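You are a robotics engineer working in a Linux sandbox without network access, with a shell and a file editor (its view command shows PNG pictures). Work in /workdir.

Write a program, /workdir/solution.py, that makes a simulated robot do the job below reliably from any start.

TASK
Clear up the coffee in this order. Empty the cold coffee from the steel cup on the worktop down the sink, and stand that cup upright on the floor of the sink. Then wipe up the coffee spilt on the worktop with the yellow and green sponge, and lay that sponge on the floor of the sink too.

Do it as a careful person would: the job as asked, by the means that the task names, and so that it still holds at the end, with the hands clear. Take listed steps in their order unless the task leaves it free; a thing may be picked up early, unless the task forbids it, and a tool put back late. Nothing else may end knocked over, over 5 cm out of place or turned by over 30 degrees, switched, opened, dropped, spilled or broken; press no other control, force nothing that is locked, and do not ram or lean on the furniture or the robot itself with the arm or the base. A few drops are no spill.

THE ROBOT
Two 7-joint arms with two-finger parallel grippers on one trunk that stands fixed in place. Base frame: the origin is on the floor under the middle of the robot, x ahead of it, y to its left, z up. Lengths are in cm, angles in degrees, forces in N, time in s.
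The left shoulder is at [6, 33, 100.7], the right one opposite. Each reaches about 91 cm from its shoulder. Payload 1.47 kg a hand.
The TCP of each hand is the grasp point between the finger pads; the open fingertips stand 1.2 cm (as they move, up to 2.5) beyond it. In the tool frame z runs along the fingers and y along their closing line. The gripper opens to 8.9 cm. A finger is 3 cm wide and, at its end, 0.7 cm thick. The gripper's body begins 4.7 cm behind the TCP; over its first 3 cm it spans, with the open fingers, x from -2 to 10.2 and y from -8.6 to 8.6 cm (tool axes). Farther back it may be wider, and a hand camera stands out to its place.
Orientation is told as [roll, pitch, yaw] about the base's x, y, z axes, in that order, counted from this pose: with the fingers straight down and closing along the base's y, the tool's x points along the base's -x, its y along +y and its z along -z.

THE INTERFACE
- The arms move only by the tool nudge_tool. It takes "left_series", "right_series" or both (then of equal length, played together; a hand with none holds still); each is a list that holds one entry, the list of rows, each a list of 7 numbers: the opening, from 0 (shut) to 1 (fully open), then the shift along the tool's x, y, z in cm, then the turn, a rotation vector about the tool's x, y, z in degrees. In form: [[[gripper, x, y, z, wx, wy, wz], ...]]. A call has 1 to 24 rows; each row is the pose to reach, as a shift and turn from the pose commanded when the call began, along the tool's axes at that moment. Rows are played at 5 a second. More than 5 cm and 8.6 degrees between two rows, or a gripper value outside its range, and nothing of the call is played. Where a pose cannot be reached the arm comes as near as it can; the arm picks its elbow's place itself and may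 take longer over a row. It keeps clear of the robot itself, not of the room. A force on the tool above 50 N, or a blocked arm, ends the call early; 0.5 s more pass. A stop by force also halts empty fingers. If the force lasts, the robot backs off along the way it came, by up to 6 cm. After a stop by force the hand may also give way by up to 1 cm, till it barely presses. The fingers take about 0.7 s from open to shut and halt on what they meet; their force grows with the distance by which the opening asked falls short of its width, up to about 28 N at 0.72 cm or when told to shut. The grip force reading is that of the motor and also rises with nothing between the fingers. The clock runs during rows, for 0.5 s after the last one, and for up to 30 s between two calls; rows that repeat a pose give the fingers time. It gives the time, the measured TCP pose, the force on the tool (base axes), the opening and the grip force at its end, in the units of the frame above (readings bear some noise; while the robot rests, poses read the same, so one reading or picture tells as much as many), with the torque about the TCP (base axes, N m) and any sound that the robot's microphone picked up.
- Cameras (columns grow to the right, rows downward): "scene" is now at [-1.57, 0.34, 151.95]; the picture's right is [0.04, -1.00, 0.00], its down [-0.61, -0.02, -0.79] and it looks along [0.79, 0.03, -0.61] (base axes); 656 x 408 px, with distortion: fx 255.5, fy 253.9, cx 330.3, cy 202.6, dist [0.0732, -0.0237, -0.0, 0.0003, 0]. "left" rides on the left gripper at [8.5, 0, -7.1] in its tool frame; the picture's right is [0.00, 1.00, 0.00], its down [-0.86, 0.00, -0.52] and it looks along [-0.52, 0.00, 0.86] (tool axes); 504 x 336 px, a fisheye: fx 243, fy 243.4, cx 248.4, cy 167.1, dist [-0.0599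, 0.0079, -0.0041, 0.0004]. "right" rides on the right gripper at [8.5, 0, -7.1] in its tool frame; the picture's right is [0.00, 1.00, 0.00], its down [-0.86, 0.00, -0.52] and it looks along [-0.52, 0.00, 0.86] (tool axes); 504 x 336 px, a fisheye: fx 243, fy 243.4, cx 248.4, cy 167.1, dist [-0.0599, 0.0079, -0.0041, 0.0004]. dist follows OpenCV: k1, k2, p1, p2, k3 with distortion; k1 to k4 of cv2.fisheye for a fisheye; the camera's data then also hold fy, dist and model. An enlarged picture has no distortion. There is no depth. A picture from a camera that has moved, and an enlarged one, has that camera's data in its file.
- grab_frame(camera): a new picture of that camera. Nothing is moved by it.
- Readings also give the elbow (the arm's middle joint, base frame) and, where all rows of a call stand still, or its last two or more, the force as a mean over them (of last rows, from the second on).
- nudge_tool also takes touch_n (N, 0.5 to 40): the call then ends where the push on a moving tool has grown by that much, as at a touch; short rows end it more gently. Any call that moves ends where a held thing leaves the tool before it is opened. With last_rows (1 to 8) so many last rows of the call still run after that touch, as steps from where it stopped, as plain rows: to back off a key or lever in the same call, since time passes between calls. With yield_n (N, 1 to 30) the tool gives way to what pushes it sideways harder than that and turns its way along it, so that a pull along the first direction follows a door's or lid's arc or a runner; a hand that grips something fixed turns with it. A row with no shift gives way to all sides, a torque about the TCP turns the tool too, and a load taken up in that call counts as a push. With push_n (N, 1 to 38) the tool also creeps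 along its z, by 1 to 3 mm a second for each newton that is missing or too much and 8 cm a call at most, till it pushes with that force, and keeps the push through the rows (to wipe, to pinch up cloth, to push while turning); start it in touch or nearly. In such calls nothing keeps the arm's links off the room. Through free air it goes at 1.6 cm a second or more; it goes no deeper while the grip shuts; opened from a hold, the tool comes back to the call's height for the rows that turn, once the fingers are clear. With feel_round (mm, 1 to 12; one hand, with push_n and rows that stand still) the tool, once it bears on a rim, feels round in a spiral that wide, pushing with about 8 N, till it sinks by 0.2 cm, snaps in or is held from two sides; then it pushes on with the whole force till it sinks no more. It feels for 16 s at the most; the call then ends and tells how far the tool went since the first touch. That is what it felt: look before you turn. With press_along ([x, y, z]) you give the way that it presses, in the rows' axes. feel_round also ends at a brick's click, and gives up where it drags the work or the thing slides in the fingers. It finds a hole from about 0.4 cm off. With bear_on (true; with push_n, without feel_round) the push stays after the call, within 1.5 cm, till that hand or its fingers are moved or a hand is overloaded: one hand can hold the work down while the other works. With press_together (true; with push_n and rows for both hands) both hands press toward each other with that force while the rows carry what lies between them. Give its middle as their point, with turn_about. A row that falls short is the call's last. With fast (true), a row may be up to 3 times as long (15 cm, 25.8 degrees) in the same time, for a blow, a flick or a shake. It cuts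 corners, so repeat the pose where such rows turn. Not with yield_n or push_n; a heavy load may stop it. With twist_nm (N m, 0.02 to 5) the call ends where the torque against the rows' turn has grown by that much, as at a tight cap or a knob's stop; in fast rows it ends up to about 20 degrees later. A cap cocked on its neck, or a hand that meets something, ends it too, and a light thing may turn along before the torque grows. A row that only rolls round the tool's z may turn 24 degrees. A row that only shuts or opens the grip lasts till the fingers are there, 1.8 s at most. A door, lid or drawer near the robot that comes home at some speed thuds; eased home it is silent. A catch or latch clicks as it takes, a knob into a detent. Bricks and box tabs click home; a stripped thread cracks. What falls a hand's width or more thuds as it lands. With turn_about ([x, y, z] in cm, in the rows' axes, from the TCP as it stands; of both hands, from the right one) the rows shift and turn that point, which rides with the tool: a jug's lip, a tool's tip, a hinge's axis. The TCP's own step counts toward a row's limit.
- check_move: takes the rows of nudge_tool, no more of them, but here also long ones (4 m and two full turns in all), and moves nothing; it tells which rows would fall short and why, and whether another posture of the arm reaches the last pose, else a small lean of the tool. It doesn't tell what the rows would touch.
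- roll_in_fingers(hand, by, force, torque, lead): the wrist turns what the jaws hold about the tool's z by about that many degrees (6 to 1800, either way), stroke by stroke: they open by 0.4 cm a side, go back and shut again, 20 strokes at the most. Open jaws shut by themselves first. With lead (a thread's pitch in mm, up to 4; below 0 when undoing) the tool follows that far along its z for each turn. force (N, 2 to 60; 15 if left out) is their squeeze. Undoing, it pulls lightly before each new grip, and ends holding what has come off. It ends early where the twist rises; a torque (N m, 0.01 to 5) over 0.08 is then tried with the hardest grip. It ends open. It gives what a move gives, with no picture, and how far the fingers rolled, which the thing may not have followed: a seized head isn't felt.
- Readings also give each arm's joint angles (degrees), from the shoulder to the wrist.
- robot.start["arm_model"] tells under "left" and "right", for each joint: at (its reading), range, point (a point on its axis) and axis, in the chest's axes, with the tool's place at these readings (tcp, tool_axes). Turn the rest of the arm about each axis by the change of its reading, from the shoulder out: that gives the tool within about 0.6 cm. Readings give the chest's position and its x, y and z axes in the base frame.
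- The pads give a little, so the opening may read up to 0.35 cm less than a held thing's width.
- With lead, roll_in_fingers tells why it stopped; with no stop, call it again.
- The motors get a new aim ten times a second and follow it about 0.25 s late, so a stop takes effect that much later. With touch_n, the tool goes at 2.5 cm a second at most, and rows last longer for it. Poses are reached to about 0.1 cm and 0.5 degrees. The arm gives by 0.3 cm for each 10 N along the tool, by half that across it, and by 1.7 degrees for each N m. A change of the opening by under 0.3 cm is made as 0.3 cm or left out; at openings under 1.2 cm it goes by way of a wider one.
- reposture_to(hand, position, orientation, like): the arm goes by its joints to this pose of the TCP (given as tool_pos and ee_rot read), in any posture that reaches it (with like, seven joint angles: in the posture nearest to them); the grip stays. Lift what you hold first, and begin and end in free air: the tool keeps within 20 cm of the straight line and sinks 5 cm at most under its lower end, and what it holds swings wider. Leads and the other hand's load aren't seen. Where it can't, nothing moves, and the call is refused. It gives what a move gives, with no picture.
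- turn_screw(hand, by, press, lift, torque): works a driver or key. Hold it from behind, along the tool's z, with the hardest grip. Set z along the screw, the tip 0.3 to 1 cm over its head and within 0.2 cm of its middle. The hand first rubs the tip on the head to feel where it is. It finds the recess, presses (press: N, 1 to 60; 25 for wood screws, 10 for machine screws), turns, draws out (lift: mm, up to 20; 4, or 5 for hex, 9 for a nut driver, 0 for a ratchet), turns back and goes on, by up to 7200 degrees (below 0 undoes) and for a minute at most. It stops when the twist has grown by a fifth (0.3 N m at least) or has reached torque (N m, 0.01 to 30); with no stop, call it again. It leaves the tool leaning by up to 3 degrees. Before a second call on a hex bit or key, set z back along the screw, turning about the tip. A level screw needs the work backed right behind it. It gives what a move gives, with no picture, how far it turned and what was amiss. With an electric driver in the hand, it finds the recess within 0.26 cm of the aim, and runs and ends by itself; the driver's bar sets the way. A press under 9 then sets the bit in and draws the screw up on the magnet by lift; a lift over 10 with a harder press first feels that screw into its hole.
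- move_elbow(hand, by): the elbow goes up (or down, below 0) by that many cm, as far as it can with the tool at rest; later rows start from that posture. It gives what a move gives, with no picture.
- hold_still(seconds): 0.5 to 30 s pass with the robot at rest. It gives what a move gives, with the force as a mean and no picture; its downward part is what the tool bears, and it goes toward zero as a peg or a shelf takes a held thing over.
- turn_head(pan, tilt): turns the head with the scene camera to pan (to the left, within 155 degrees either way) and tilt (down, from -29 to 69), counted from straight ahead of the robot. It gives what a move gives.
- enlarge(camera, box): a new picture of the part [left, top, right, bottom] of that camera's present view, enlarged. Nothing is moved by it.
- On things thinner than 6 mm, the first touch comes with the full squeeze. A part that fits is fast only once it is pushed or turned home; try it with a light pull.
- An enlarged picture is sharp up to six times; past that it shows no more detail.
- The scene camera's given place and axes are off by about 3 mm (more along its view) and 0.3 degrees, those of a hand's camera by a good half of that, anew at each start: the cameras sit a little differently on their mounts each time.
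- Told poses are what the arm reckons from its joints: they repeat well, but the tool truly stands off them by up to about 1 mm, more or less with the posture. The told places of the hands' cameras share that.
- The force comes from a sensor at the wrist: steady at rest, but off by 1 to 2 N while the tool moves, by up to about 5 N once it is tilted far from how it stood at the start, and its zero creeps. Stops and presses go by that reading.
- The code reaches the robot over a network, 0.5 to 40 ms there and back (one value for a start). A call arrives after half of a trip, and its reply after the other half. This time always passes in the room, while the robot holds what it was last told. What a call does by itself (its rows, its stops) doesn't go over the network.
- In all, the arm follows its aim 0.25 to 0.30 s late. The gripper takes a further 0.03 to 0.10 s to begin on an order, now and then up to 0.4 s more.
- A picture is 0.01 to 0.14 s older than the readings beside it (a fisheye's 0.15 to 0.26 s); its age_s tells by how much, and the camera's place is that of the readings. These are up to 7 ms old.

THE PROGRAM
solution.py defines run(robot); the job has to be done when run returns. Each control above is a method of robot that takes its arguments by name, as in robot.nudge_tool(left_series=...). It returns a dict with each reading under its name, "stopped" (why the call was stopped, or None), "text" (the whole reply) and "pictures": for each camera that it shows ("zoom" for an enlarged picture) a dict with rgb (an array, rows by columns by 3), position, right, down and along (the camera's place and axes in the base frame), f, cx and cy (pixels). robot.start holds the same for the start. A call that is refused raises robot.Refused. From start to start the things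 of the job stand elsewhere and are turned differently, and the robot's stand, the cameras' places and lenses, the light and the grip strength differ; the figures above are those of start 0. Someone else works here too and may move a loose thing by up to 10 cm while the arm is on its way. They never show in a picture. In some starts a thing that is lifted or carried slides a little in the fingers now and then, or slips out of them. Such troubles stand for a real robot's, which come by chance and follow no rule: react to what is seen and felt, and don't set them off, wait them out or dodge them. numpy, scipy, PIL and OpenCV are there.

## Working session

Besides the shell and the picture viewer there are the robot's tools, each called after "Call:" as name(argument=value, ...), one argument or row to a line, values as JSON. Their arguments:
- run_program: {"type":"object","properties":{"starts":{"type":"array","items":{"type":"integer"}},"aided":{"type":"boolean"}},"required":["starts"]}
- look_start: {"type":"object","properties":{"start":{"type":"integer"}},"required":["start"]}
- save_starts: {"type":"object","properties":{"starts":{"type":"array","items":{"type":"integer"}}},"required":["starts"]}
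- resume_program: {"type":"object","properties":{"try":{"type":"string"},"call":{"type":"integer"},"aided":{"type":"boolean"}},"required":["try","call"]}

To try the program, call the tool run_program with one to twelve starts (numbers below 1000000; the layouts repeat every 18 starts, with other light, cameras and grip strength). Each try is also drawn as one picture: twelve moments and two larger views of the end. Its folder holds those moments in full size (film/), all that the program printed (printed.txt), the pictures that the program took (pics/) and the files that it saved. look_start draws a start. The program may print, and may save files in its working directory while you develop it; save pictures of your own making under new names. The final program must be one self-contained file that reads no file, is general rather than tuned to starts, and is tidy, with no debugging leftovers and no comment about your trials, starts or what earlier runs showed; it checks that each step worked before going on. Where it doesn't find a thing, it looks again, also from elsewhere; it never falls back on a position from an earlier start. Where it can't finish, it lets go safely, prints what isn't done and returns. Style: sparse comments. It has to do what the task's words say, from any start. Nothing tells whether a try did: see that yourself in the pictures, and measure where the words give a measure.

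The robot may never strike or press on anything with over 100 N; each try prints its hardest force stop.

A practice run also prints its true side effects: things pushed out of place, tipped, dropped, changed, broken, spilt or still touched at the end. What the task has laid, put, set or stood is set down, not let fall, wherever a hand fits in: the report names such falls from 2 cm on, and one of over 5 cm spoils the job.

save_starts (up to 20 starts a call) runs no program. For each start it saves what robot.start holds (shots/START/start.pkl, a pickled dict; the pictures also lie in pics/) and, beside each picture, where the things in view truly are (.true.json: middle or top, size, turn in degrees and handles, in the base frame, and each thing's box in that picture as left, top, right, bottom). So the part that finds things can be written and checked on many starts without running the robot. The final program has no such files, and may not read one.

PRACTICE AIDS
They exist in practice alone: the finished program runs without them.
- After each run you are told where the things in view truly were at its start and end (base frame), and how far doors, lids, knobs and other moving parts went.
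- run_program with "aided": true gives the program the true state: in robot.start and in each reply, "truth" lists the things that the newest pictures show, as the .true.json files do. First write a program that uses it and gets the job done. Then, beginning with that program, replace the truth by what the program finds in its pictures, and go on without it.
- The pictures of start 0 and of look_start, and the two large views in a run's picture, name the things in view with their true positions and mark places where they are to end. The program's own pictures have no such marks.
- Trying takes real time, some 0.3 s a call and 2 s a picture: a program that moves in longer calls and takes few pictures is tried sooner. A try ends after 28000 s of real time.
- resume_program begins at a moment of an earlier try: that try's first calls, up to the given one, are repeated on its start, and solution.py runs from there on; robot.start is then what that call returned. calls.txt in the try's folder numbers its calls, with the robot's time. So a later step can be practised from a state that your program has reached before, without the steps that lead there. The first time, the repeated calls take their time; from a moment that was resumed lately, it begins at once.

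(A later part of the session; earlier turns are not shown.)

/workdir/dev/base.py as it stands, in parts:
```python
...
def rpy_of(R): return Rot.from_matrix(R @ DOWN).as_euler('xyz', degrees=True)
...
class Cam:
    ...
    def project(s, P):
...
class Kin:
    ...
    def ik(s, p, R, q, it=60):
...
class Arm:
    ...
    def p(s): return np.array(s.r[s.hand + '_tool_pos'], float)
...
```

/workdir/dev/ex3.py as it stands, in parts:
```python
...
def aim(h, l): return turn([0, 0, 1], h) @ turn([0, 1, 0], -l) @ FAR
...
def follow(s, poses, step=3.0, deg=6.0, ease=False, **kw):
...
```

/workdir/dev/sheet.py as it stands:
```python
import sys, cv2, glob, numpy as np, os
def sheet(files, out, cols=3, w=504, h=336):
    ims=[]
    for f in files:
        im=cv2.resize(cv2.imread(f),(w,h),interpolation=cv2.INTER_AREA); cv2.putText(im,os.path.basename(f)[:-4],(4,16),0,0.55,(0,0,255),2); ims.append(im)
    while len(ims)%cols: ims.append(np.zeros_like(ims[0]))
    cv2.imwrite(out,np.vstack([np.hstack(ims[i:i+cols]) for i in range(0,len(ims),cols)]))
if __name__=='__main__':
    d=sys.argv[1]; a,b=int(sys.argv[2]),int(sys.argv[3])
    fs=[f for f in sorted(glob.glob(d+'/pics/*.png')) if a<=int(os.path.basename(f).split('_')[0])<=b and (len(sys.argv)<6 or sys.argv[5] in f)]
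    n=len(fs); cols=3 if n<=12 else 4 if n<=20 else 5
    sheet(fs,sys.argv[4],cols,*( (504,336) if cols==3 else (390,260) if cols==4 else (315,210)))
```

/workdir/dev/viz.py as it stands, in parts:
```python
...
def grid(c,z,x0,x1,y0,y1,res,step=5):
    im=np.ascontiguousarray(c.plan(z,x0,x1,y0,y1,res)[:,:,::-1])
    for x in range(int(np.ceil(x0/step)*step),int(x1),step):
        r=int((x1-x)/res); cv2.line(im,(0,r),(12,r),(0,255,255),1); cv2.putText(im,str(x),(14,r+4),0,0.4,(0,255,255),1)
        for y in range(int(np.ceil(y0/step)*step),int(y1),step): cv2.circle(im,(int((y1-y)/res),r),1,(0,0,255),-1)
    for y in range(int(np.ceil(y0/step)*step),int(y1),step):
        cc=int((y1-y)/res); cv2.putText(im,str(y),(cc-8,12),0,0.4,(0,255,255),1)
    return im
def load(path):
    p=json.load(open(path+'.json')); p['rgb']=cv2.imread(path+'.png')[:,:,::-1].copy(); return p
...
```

View /workdir/v/a.png

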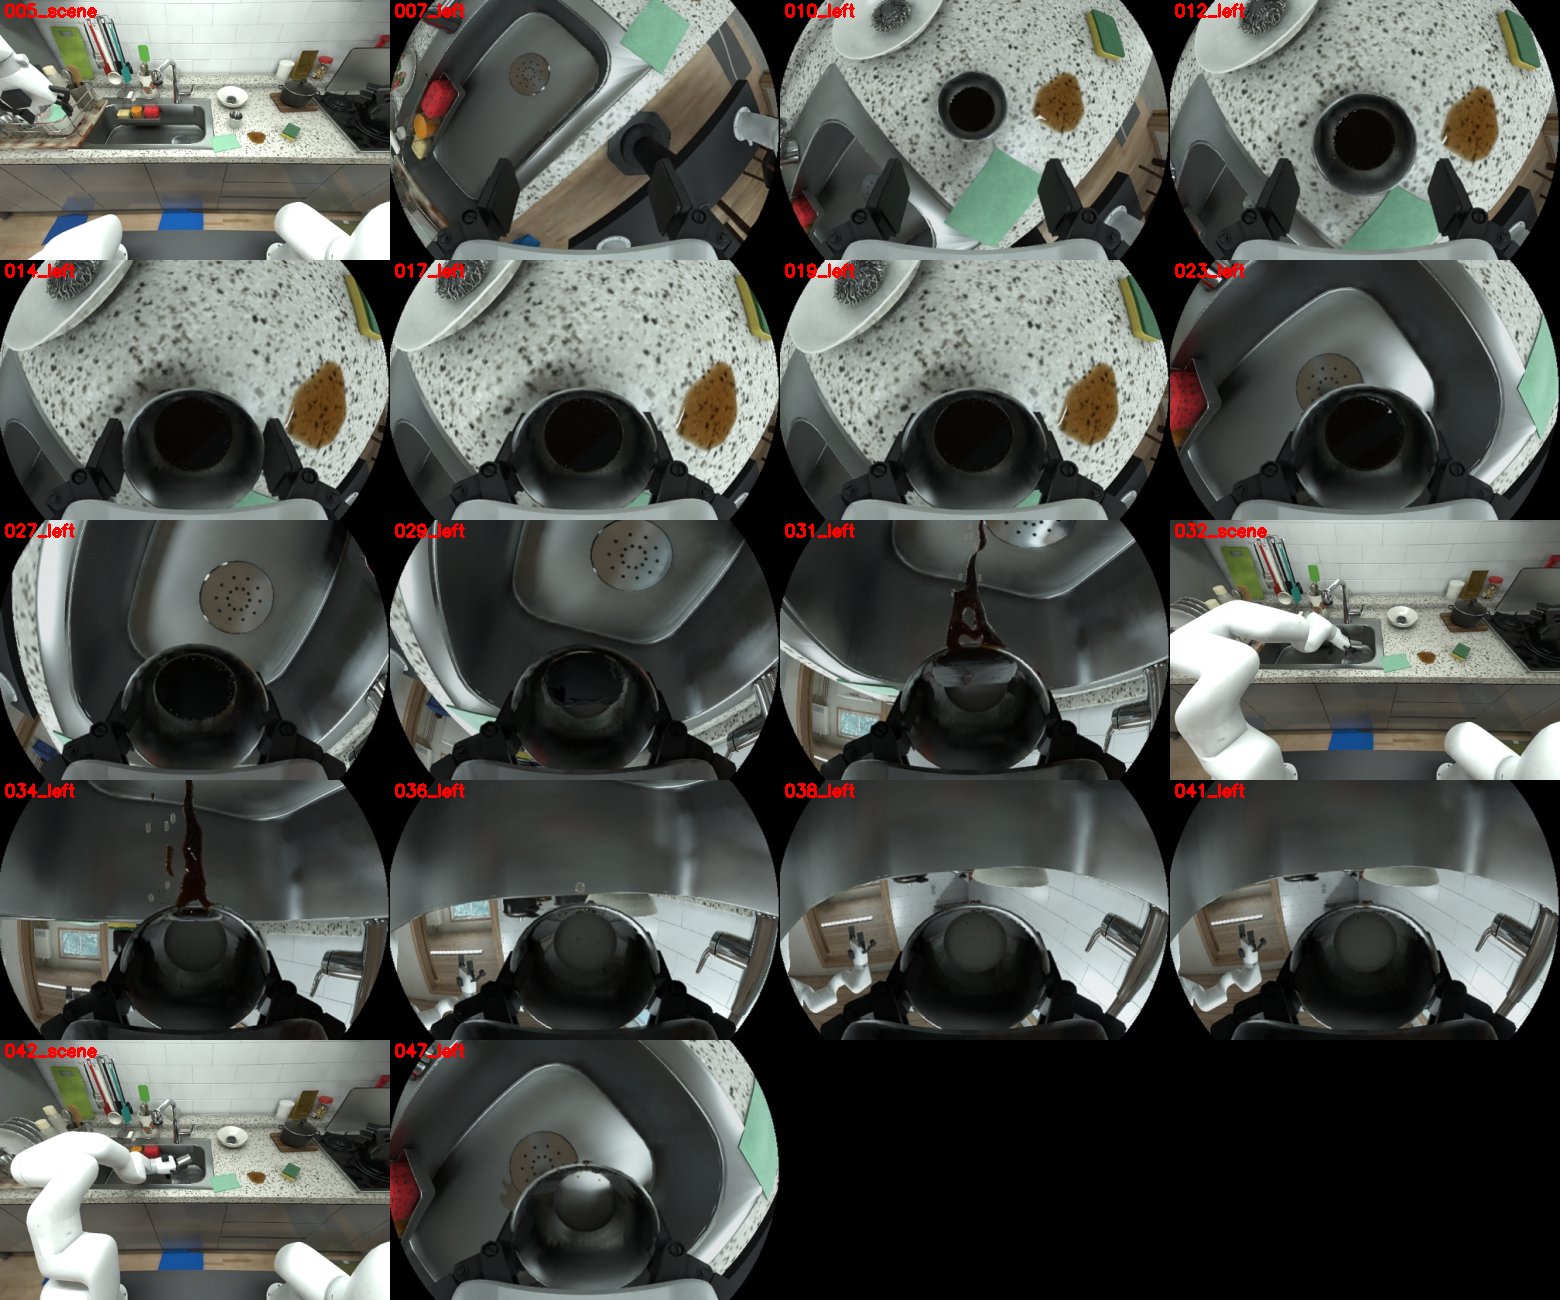

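View /workdir/v/b.png

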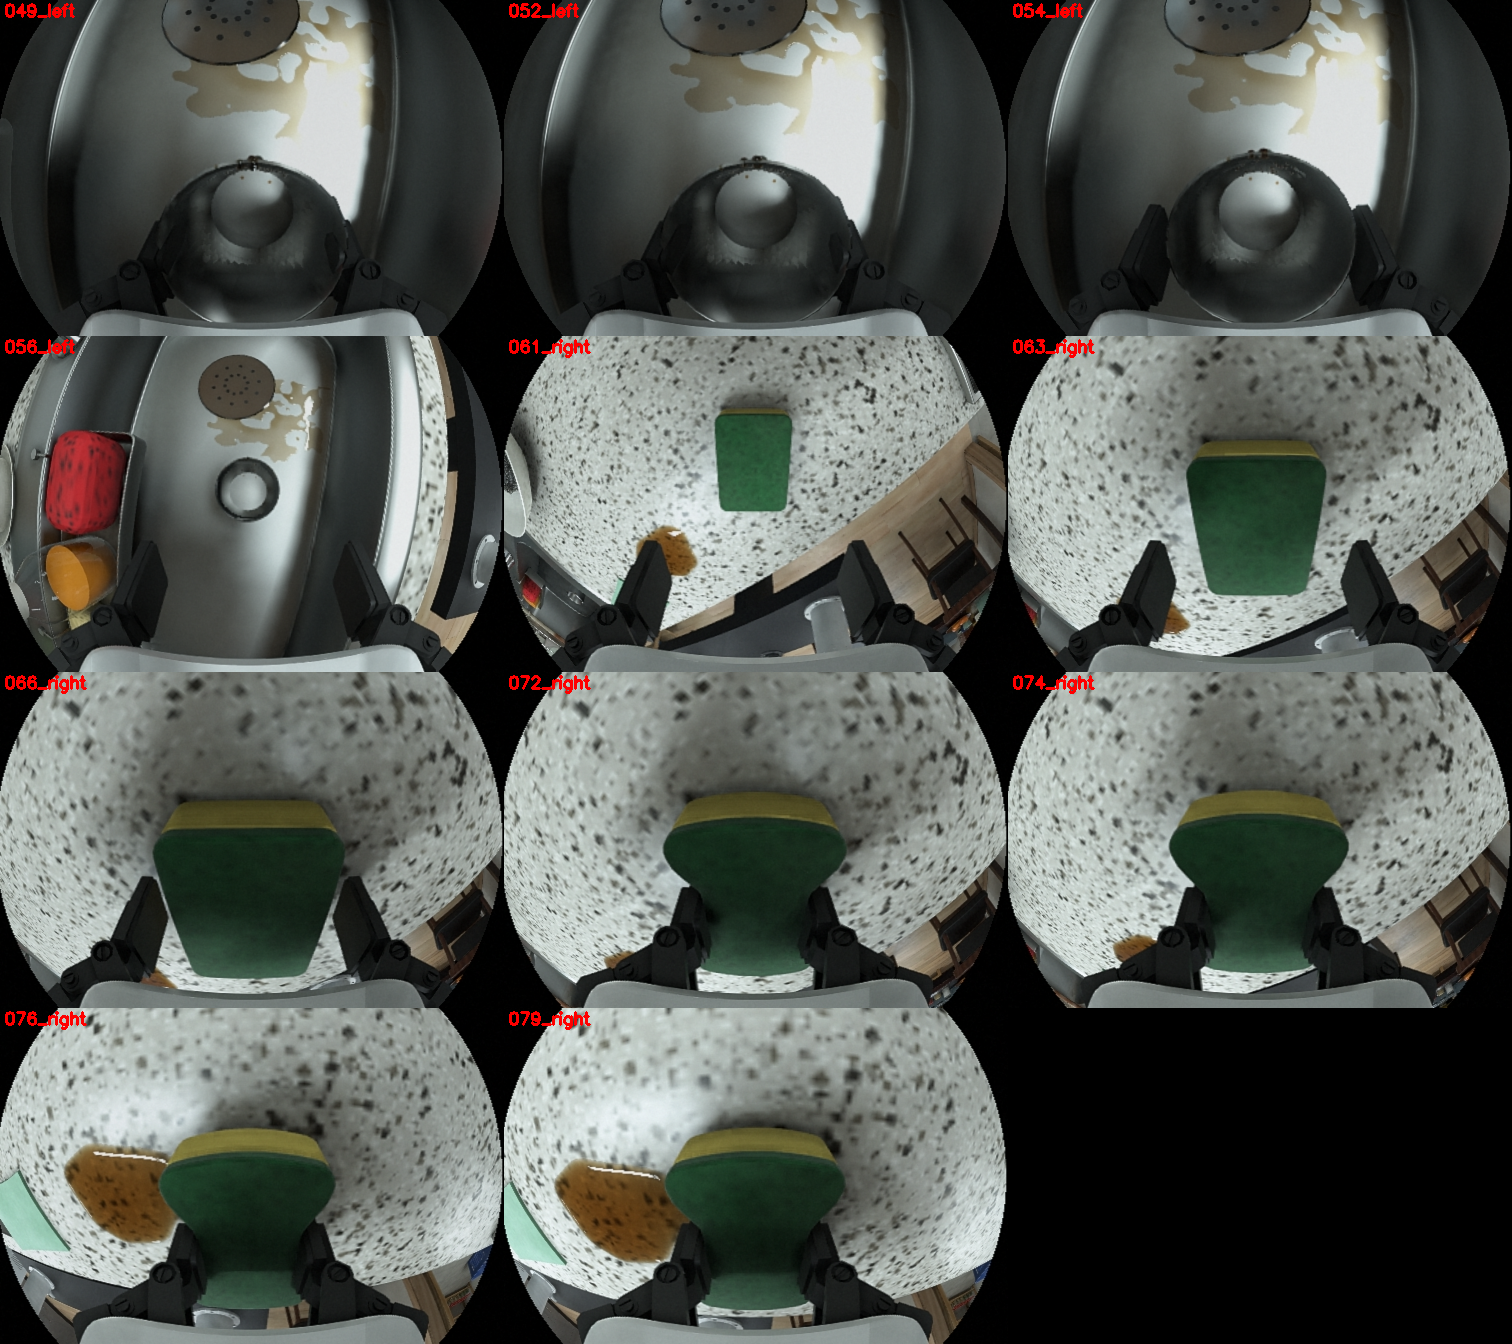

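```bash
cd /workdir; python3 dev/sheet.py runs/004_start0 81 90 v/a.png; python3 -c "
import sys; sys.path.insert(0,'dev')
from viz import *
a=cv2.imread('v/a.png')
ims=[grid(Cam(load('runs/004_start0/pics/'+n)),88,44,66,-50,-20,0.06) for n in ['005_scene','086_right','087_scene']]
b=np.hstack(ims); b=cv2.resize(b,(a.shape[1],b.shape[0]))
cv2.imwrite('v/a.png',np.vstack([a[:336],b]))
"
```

```text
(no output)
```

View /workdir/v/a.png

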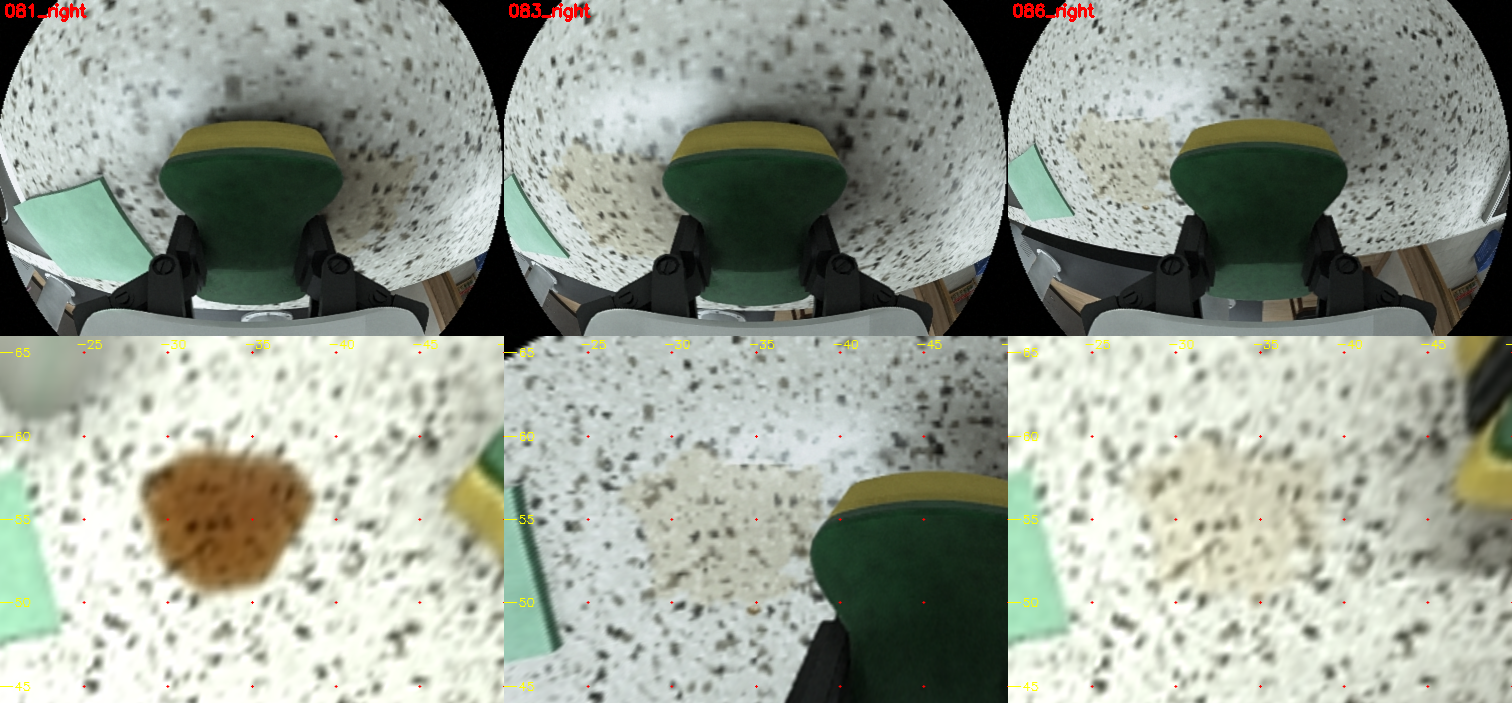

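```bash
cd /workdir/dev && tail -4 ../runs/004_start0/calls.txt; sed -n '1,/^Arm.follow/p' ex3.py > ex_common.py && cat > ex4.py <<'EOF'
def run(robot):
    Rr = Arm(robot, 'right'); Rr.grip = 0.45
    def shot(cam): return robot.grab_frame(camera=cam)
    R = aim(0, 0)
    for push, step, n in ((6, 1.5, 1), (6, 0.6, 1), (10, 1.5, 2), (15, 1.5, 2)):
        Rr.follow([([55.0, -42, 92.5], R)])
        Rr.follow([([55.0, -42, 89.7], R)], step=0.3, touch_n=4)
        for k in range(n):
            x = 55 + (0 if n == 1 else (-2, 2)[k])
            Rr.follow([([x, -42, Rr.p[2]], R), ([x, -28.5, Rr.p[2]], R)], step=step, push_n=push)
            Rr.follow([([x, -42, Rr.p[2]], R)], step=step, push_n=push)
        Rr.follow([([55.3, -45, 97], R)]); shot('right')
    shot('scene')
    Rr.follow([([58, -10, 94], R), ([58.5, 6, 94], aim(10, 0)), ([58.5, 6, 74.5], aim(10, 0))]); shot('right')
    Rr.follow([([58.5, 6, 71], aim(10, 0))], step=0.3, touch_n=3); shot('right')
    Rr.grip = 0.85; Rr.follow([(Rr.p, Rr.R)]); shot('right')
    Rr.follow([([58.5, 6, 92], aim(10, 0))]); shot('right')
    Rr.follow([([50, -15, 105], aim(10, 0))]); shot('scene')
EOF
cat base.py ex_common.py ex4.py > ../solution.py
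```

```text
71 87.5 s grab_frame
72 88.6 s nudge_tool
73 88.6 s grab_frame
74 88.6 s grab_frame
```

Call:
resume_program(
  try="004_start0",
  call=73,
  aided=true,
)

```text
start 0: the program ran to its end; ended at 155 s after 39 calls; force stops 0; side effects: none; picture: runs/005_start0/film.png
truly, at the start (base frame, cm): steel cup middle [63.5, -22.1, 91.8], turned 107.0 degrees; kitchen sink middle [66.5, 28.5, 78.5], turned -90.0 degrees; kitchen sink top [62.0, 28.5, 70.2], turned -90.0 degrees; sponge middle [57.0, -51.6, 89.6]; green rag middle [51.0, -15.1, 88.1], its own corners [[44.5, -9.1, 88.1], [47.8, -23.4, 88.1], [57.5, -21.1, 88.1], [54.1, -6.9, 88.1]], 100% lying open; tap spout middle [77.3, 16.8, 113.6], turned to 0.0 degrees (shut -35.0, open 70.0)
truly, at the end (base frame, cm): steel cup middle [61.7, 27.9, 74.0], turned 76.0 degrees; kitchen sink middle [66.5, 28.5, 78.5], turned -90.0 degrees; kitchen sink top [62.0, 28.5, 70.2], turned -90.0 degrees; sponge middle [58.7, 5.7, 71.8]; green rag middle [51.0, -15.1, 88.1], its own corners [[44.5, -9.1, 88.1], [47.8, -23.4, 88.1], [57.5, -21.1, 88.1], [54.1, -6.9, 88.1]], 100% lying open; scourer bowl middle [85.1, -23.8, 91.2], turned -90.0 degrees; pink rimmed food box middle [59.0, 69.3, 96.9], turned -90.0 degrees; tap lever middle [86.5, 4.0, 96.0], turned to 0.0 degrees (shut 0.0, open 55.0); mint dish cloth middle [60.2, 70.8, 97.9], its own corners [[52.9, 74.2, 101.5], [54.0, 66.0, 93.2], [64.4, 66.7, 101.7], [66.0, 73.8, 101.0]], 71% lying open; tap spout middle [77.3, 16.8, 113.6], turned to 0.0 degrees (shut -35.0, open 70.0)
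truly, parts that move: tap spout turns from -35 (shut) to 70 (open) degrees: 0 at the start, 0 to 0 on the way, 0 at the end; tap lever turns from 0 (shut) to 55 (open) degrees: 0 at the start, 0 to 0 on the way, 0 at the end; dish soap pump slides from 0 (shut) to 12 (open) mm: -0 at the start, -0 to -0 on the way, -0 at the end; top kitchen drawer slides from 0 (shut) to 400 (open) mm: 0 at the start, 0 to 0 on the way, 0 at the end; right sink cupboard door turns from 0 (shut) to 100 (open) degrees: 0 at the start, 0 to 0 on the way, 0 at the end; left sink cupboard door turns from 0 (shut) to 100 (open) degrees: 0 at the start, 0 to 0 on the way, 0 at the end
 [-15.   7.   1. 108.   0.  65. -14.] F [0.0, 0.2, 0.2] T [-0.02, -0.02, 0.01] o 4.2 9.1  
r 113.5 [ 55.1 -42.   92.5] err 0.1 [-13.   8.   3. 115.  -1.  57. -10.] F [-0.1, -0.2, 0.2] T [0.05, -0.02, 0.0] o 4.2 8.6  
r 115.7 [ 55.1 -42.   90.8] err 1.1 [-13.   9.   3. 116.  -1.  55. -10.] F [0.0, 0.2, 2.1] T [0.01, -0.03, 0.0] o 4.24 9.2  
r 118.5 [ 53.  -28.9  90.5] err 0.4 [ -4.   4.   9. 123.  -1.  53.   6.] F [-0.5, -4.9, 9.5] T [-0.16, 0.0, 0.01] o 4.28 10.5  
r 120.8 [ 53.1 -41.2  90.6] err 0.8 [-12.   6.   2. 121.  -0.  53. -10.] F [-0.7, 5.8, 10.2] T [0.02, -0.06, 0.01] o 4.2 8.2  
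r 123.8 [ 57.  -29.3  90.6] err 0.8 [ -3.  12.   7. 113.  -2.  55.   6.] F [-1.8, -4.8, 10.9] T [-0.21, -0.07, -0.03] o 4.28 10.5  
r 126.1 [ 57.1 -41.2  90.6] err 0.8 [-11.  13.   2. 111.  -0.  56. -10.] F [-1.0, 5.6, 9.8] T [-0.04, -0.1, 0.04] o 4.2 8.7  
r 127.2 [ 55.1 -45.4  96.4] err 0.7 [-14.   8.   0. 108.  -0.  64. -14.] F [-0.2, 0.4, 0.0] T [-0.05, -0.02, -0.01] o 4.2 8.9  
r 128.2 [ 55.  -42.   92.5] err 0.1 [-12.   8.   2. 115.  -0.  58. -10.] F [-0.3, 0.2, -0.1] T [-0.02, -0.03, 0.02] o 4.2 8.6  
r 130.6 [ 55.1 -42.   90.8] err 1.1 [-12.   9.   2. 116.  -0.  55. -10.] F [-0.6, 0.2, 1.9] T [-0.02, -0.06, 0.01] o 4.24 9.9  
r 133.3 [ 53.2 -29.1  90.5] err 0.7 [ -3.   4.   8. 122.  -1.  53.   6.] F [-0.6, -7.9, 15.0] T [-0.19, 0.1, 0.1] o 4.28 10.8  
r 135.7 [ 53.1 -40.9  90.5] err 1.1 [-11.   5.   2. 121.   0.  53. -10.] F [0.3, 8.0, 13.5] T [0.11, -0.12, 0.04] o 4.28 10.4  
r 138.6 [ 57.1 -29.8  90.5] err 1.3 [ -2.  12.   6. 113.  -2.  55.   6.] F [-0.4, -9.0, 16.1] T [-0.26, -0.11, -0.07] o 4.32 11.5  
r 140.9 [ 57.1 -40.8  90.5] err 1.3 [-10.  13.   2. 112.   0.  56. -10.] F [-2.1, 6.9, 14.6] T [0.07, -0.17, 0.06] o 4.28 11.2  
r 142.1 [ 55.  -45.5  96. ] err 1.2 [-13.   8.  -1. 108.  -0.  65. -14.] F [-0.4, -0.2, 0.1] T [0.03, -0.06, 0.02] o 4.2 9.0  
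r 147.6 [58.7  6.  74.5] err 0.2 [ 27.  53.  13.  76. -14.  52.  34.] F [-0.2, 0.1, 0.4] T [0.0, -0.02, 0.0] o 4.2 9.2  
r 149.6 [58.6  6.  73.1] err 2.1 [ 28.  54.  13.  76. -14.  51.  34.] F [-0.4, 0.1, 1.2] T [0.0, -0.03, -0.01] o 4.2 9.2  
r 150.8 [58.6  6.  73. ] err 0.1 [ 28.  54.  13.  76. -14.  51.  34.] F [-0.3, 0.2, 0.5] T [-0.02, -0.04, 0.01] o 7.52 0.0  
r 152.9 [58.6  6.  92. ] err 0.1 [ 27.  41.  15.  67. -10.  73.  32.] F [-0.4, 0.3, 1.0] T [-0.03, -0.05, 0.0] o 7.52 0.0  
r 155.4 [ 50. -15. 105.] err 0.0 [ 10.  -1.  12. 104.   0.  77.  12.] F [-0.3, 0.0, 0.7] T [0.02, -0.05, 0.01] o 7.52 0.1
```

```bash
cd /workdir; ls runs/005_start0/pics | grep png | tr '\n' ' '; python3 dev/sheet.py runs/005_start0 1 200 v/a.png
```

```text
088_right.png 095_right.png 103_right.png 113_right.png 123_right.png 124_scene.png 126_right.png 129_right.png 131_right.png 133_right.png 135_scene.png 
```

View /workdir/v/a.png

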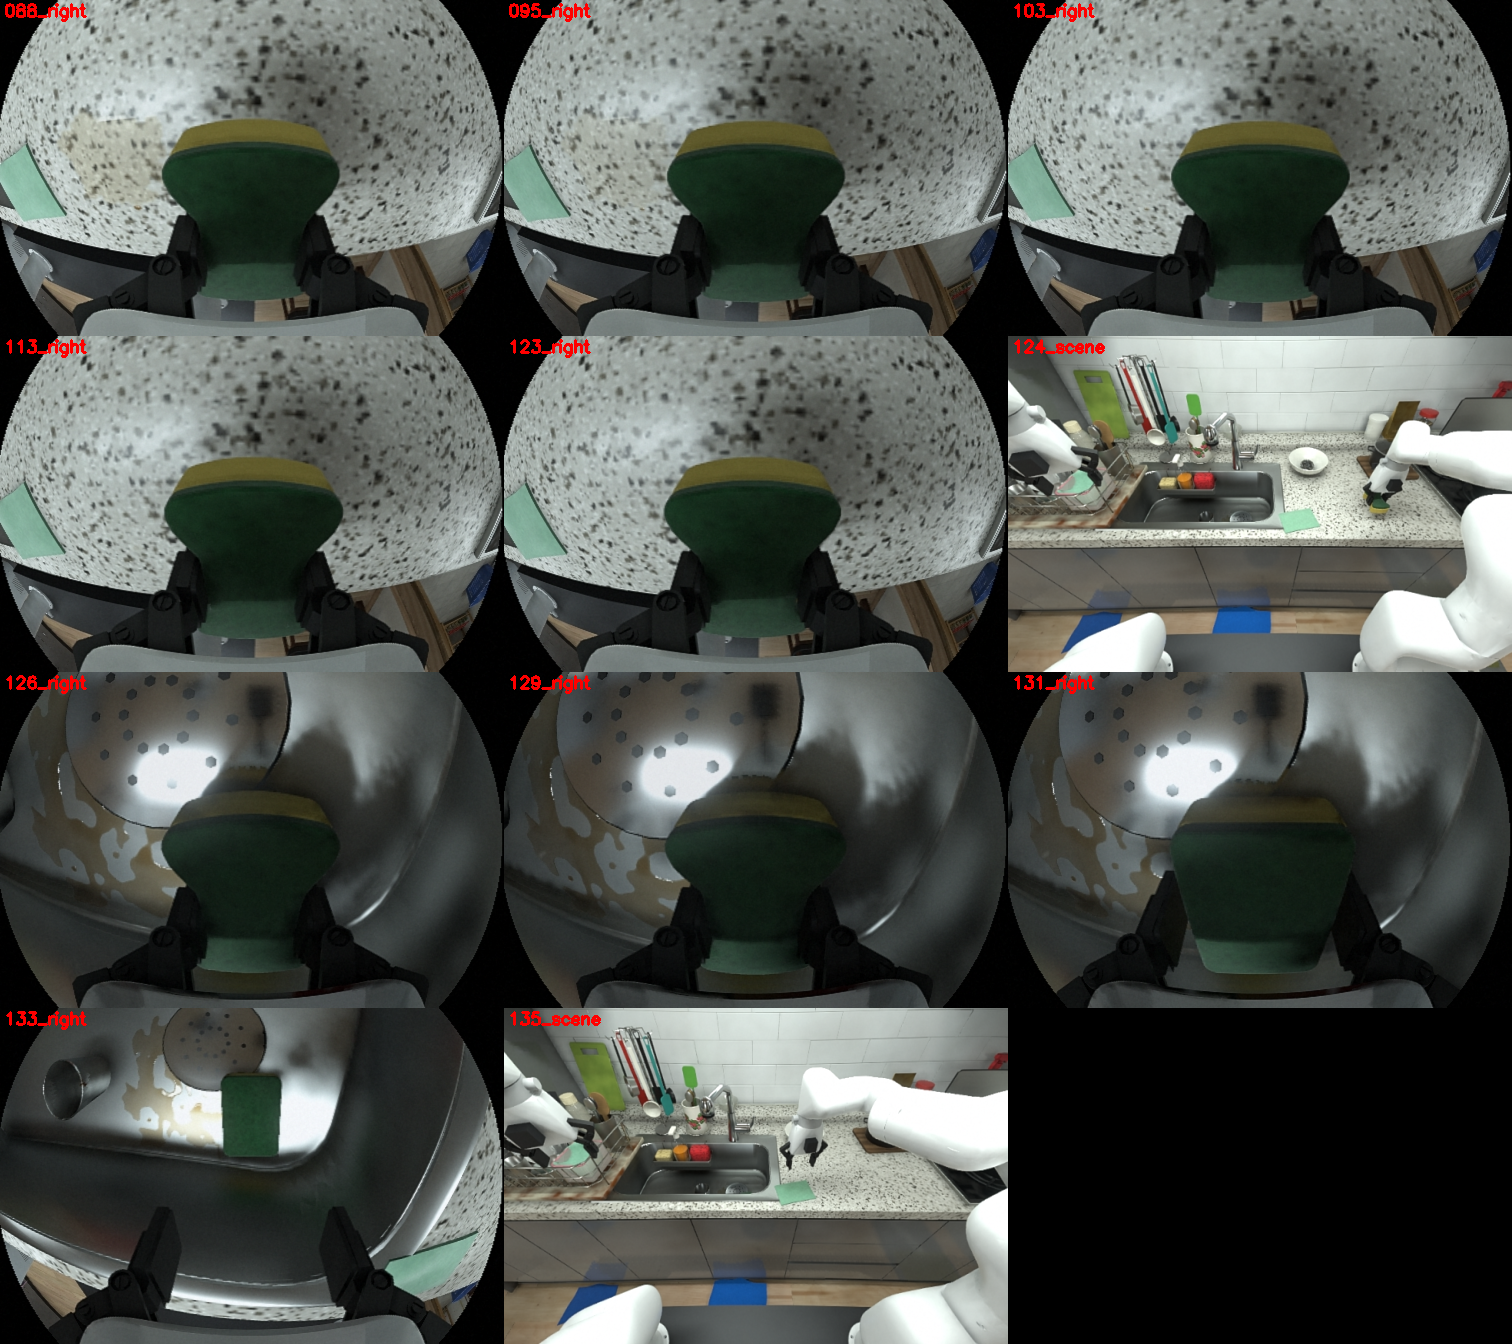

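```bash
cd /workdir/dev && cat > ex5.py <<'EOF'
def run(robot):
    L, Rr = Arm(robot, 'left'), Arm(robot, 'right')
    KR, KL = Kin(robot.start, 'right'), Kin(robot.start, 'left')
    def repo(arm, K, p, R):
        sh = K.pt[0]; h = np.degrees(np.arctan2(p[1] - sh[1], p[0] - sh[0]))
        sg = 1 if arm.hand == 'right' else -1
        q, e = K.ik(np.array(p, float), R, [sg * h, 10, 0, 90, 0, 70, 0])
        arm.r = robot.reposture_to(hand=arm.hand, position=[float(v) for v in p], orientation=[float(v) for v in rpy_of(R)], like=[float(v) for v in q])
    def shot(cam): return robot.grab_frame(camera=cam)
    T = {t['name']: t for t in robot.start['truth'] if 'centre' in t}
    cup = np.array(T['steel cup']['centre']); cup[2] = 93.5
    repo(Rr, KR, [30, -60, 120], aim(-45, 10))
    repo(L, KL, [28, 58, 120], aim(45, 10))
    robot.turn_head(pan=-8, tilt=40); c = Cam(shot('scene')['pictures']['scene'])
    uv = c.project(np.array([[x, y, z] for x in (42, 98) for y in (5, -68) for z in (88, 96)]))
    lo, hi = np.maximum(uv.min(0), 0), np.minimum(uv.max(0), [656, 408])
    robot.enlarge(camera='scene', box=[int(lo[0]), int(lo[1]), int(hi[0]), int(hi[1])])
    if np.hypot(cup[0] - 6, cup[1] - 33) < 81:
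        repo(L, KL, [42, 8, 113], aim(-30, 35)); shot('left')
        h = np.degrees(np.arctan2(cup[1] - 33, cup[0] - 6)); R = aim(h, 30)
        repo(L, KL, cup - R[:, 2] * 13, R); shot('left')
        L.follow([(cup - R[:, 2] * 5.5, R)]); shot('left')
    else:
        h = np.degrees(np.arctan2(cup[1] + 33, cup[0] - 6)); R = aim(h, 45 if cup[0] > 80 else 20)
        repo(Rr, KR, cup - R[:, 2] * 13, R); shot('right')
        Rr.follow([(cup - R[:, 2] * 5.5, R)]); shot('right')
        Rr.follow([(cup - R[:, 2] * 13, R)])
        c = np.array(T['sponge']['centre'])
        repo(Rr, KR, [c[0] - 4, c[1], 104], aim(0, 20)); shot('right')
EOF
cat base.py ex_common.py ex5.py > ../solution.py
```

```text
(no output)
```

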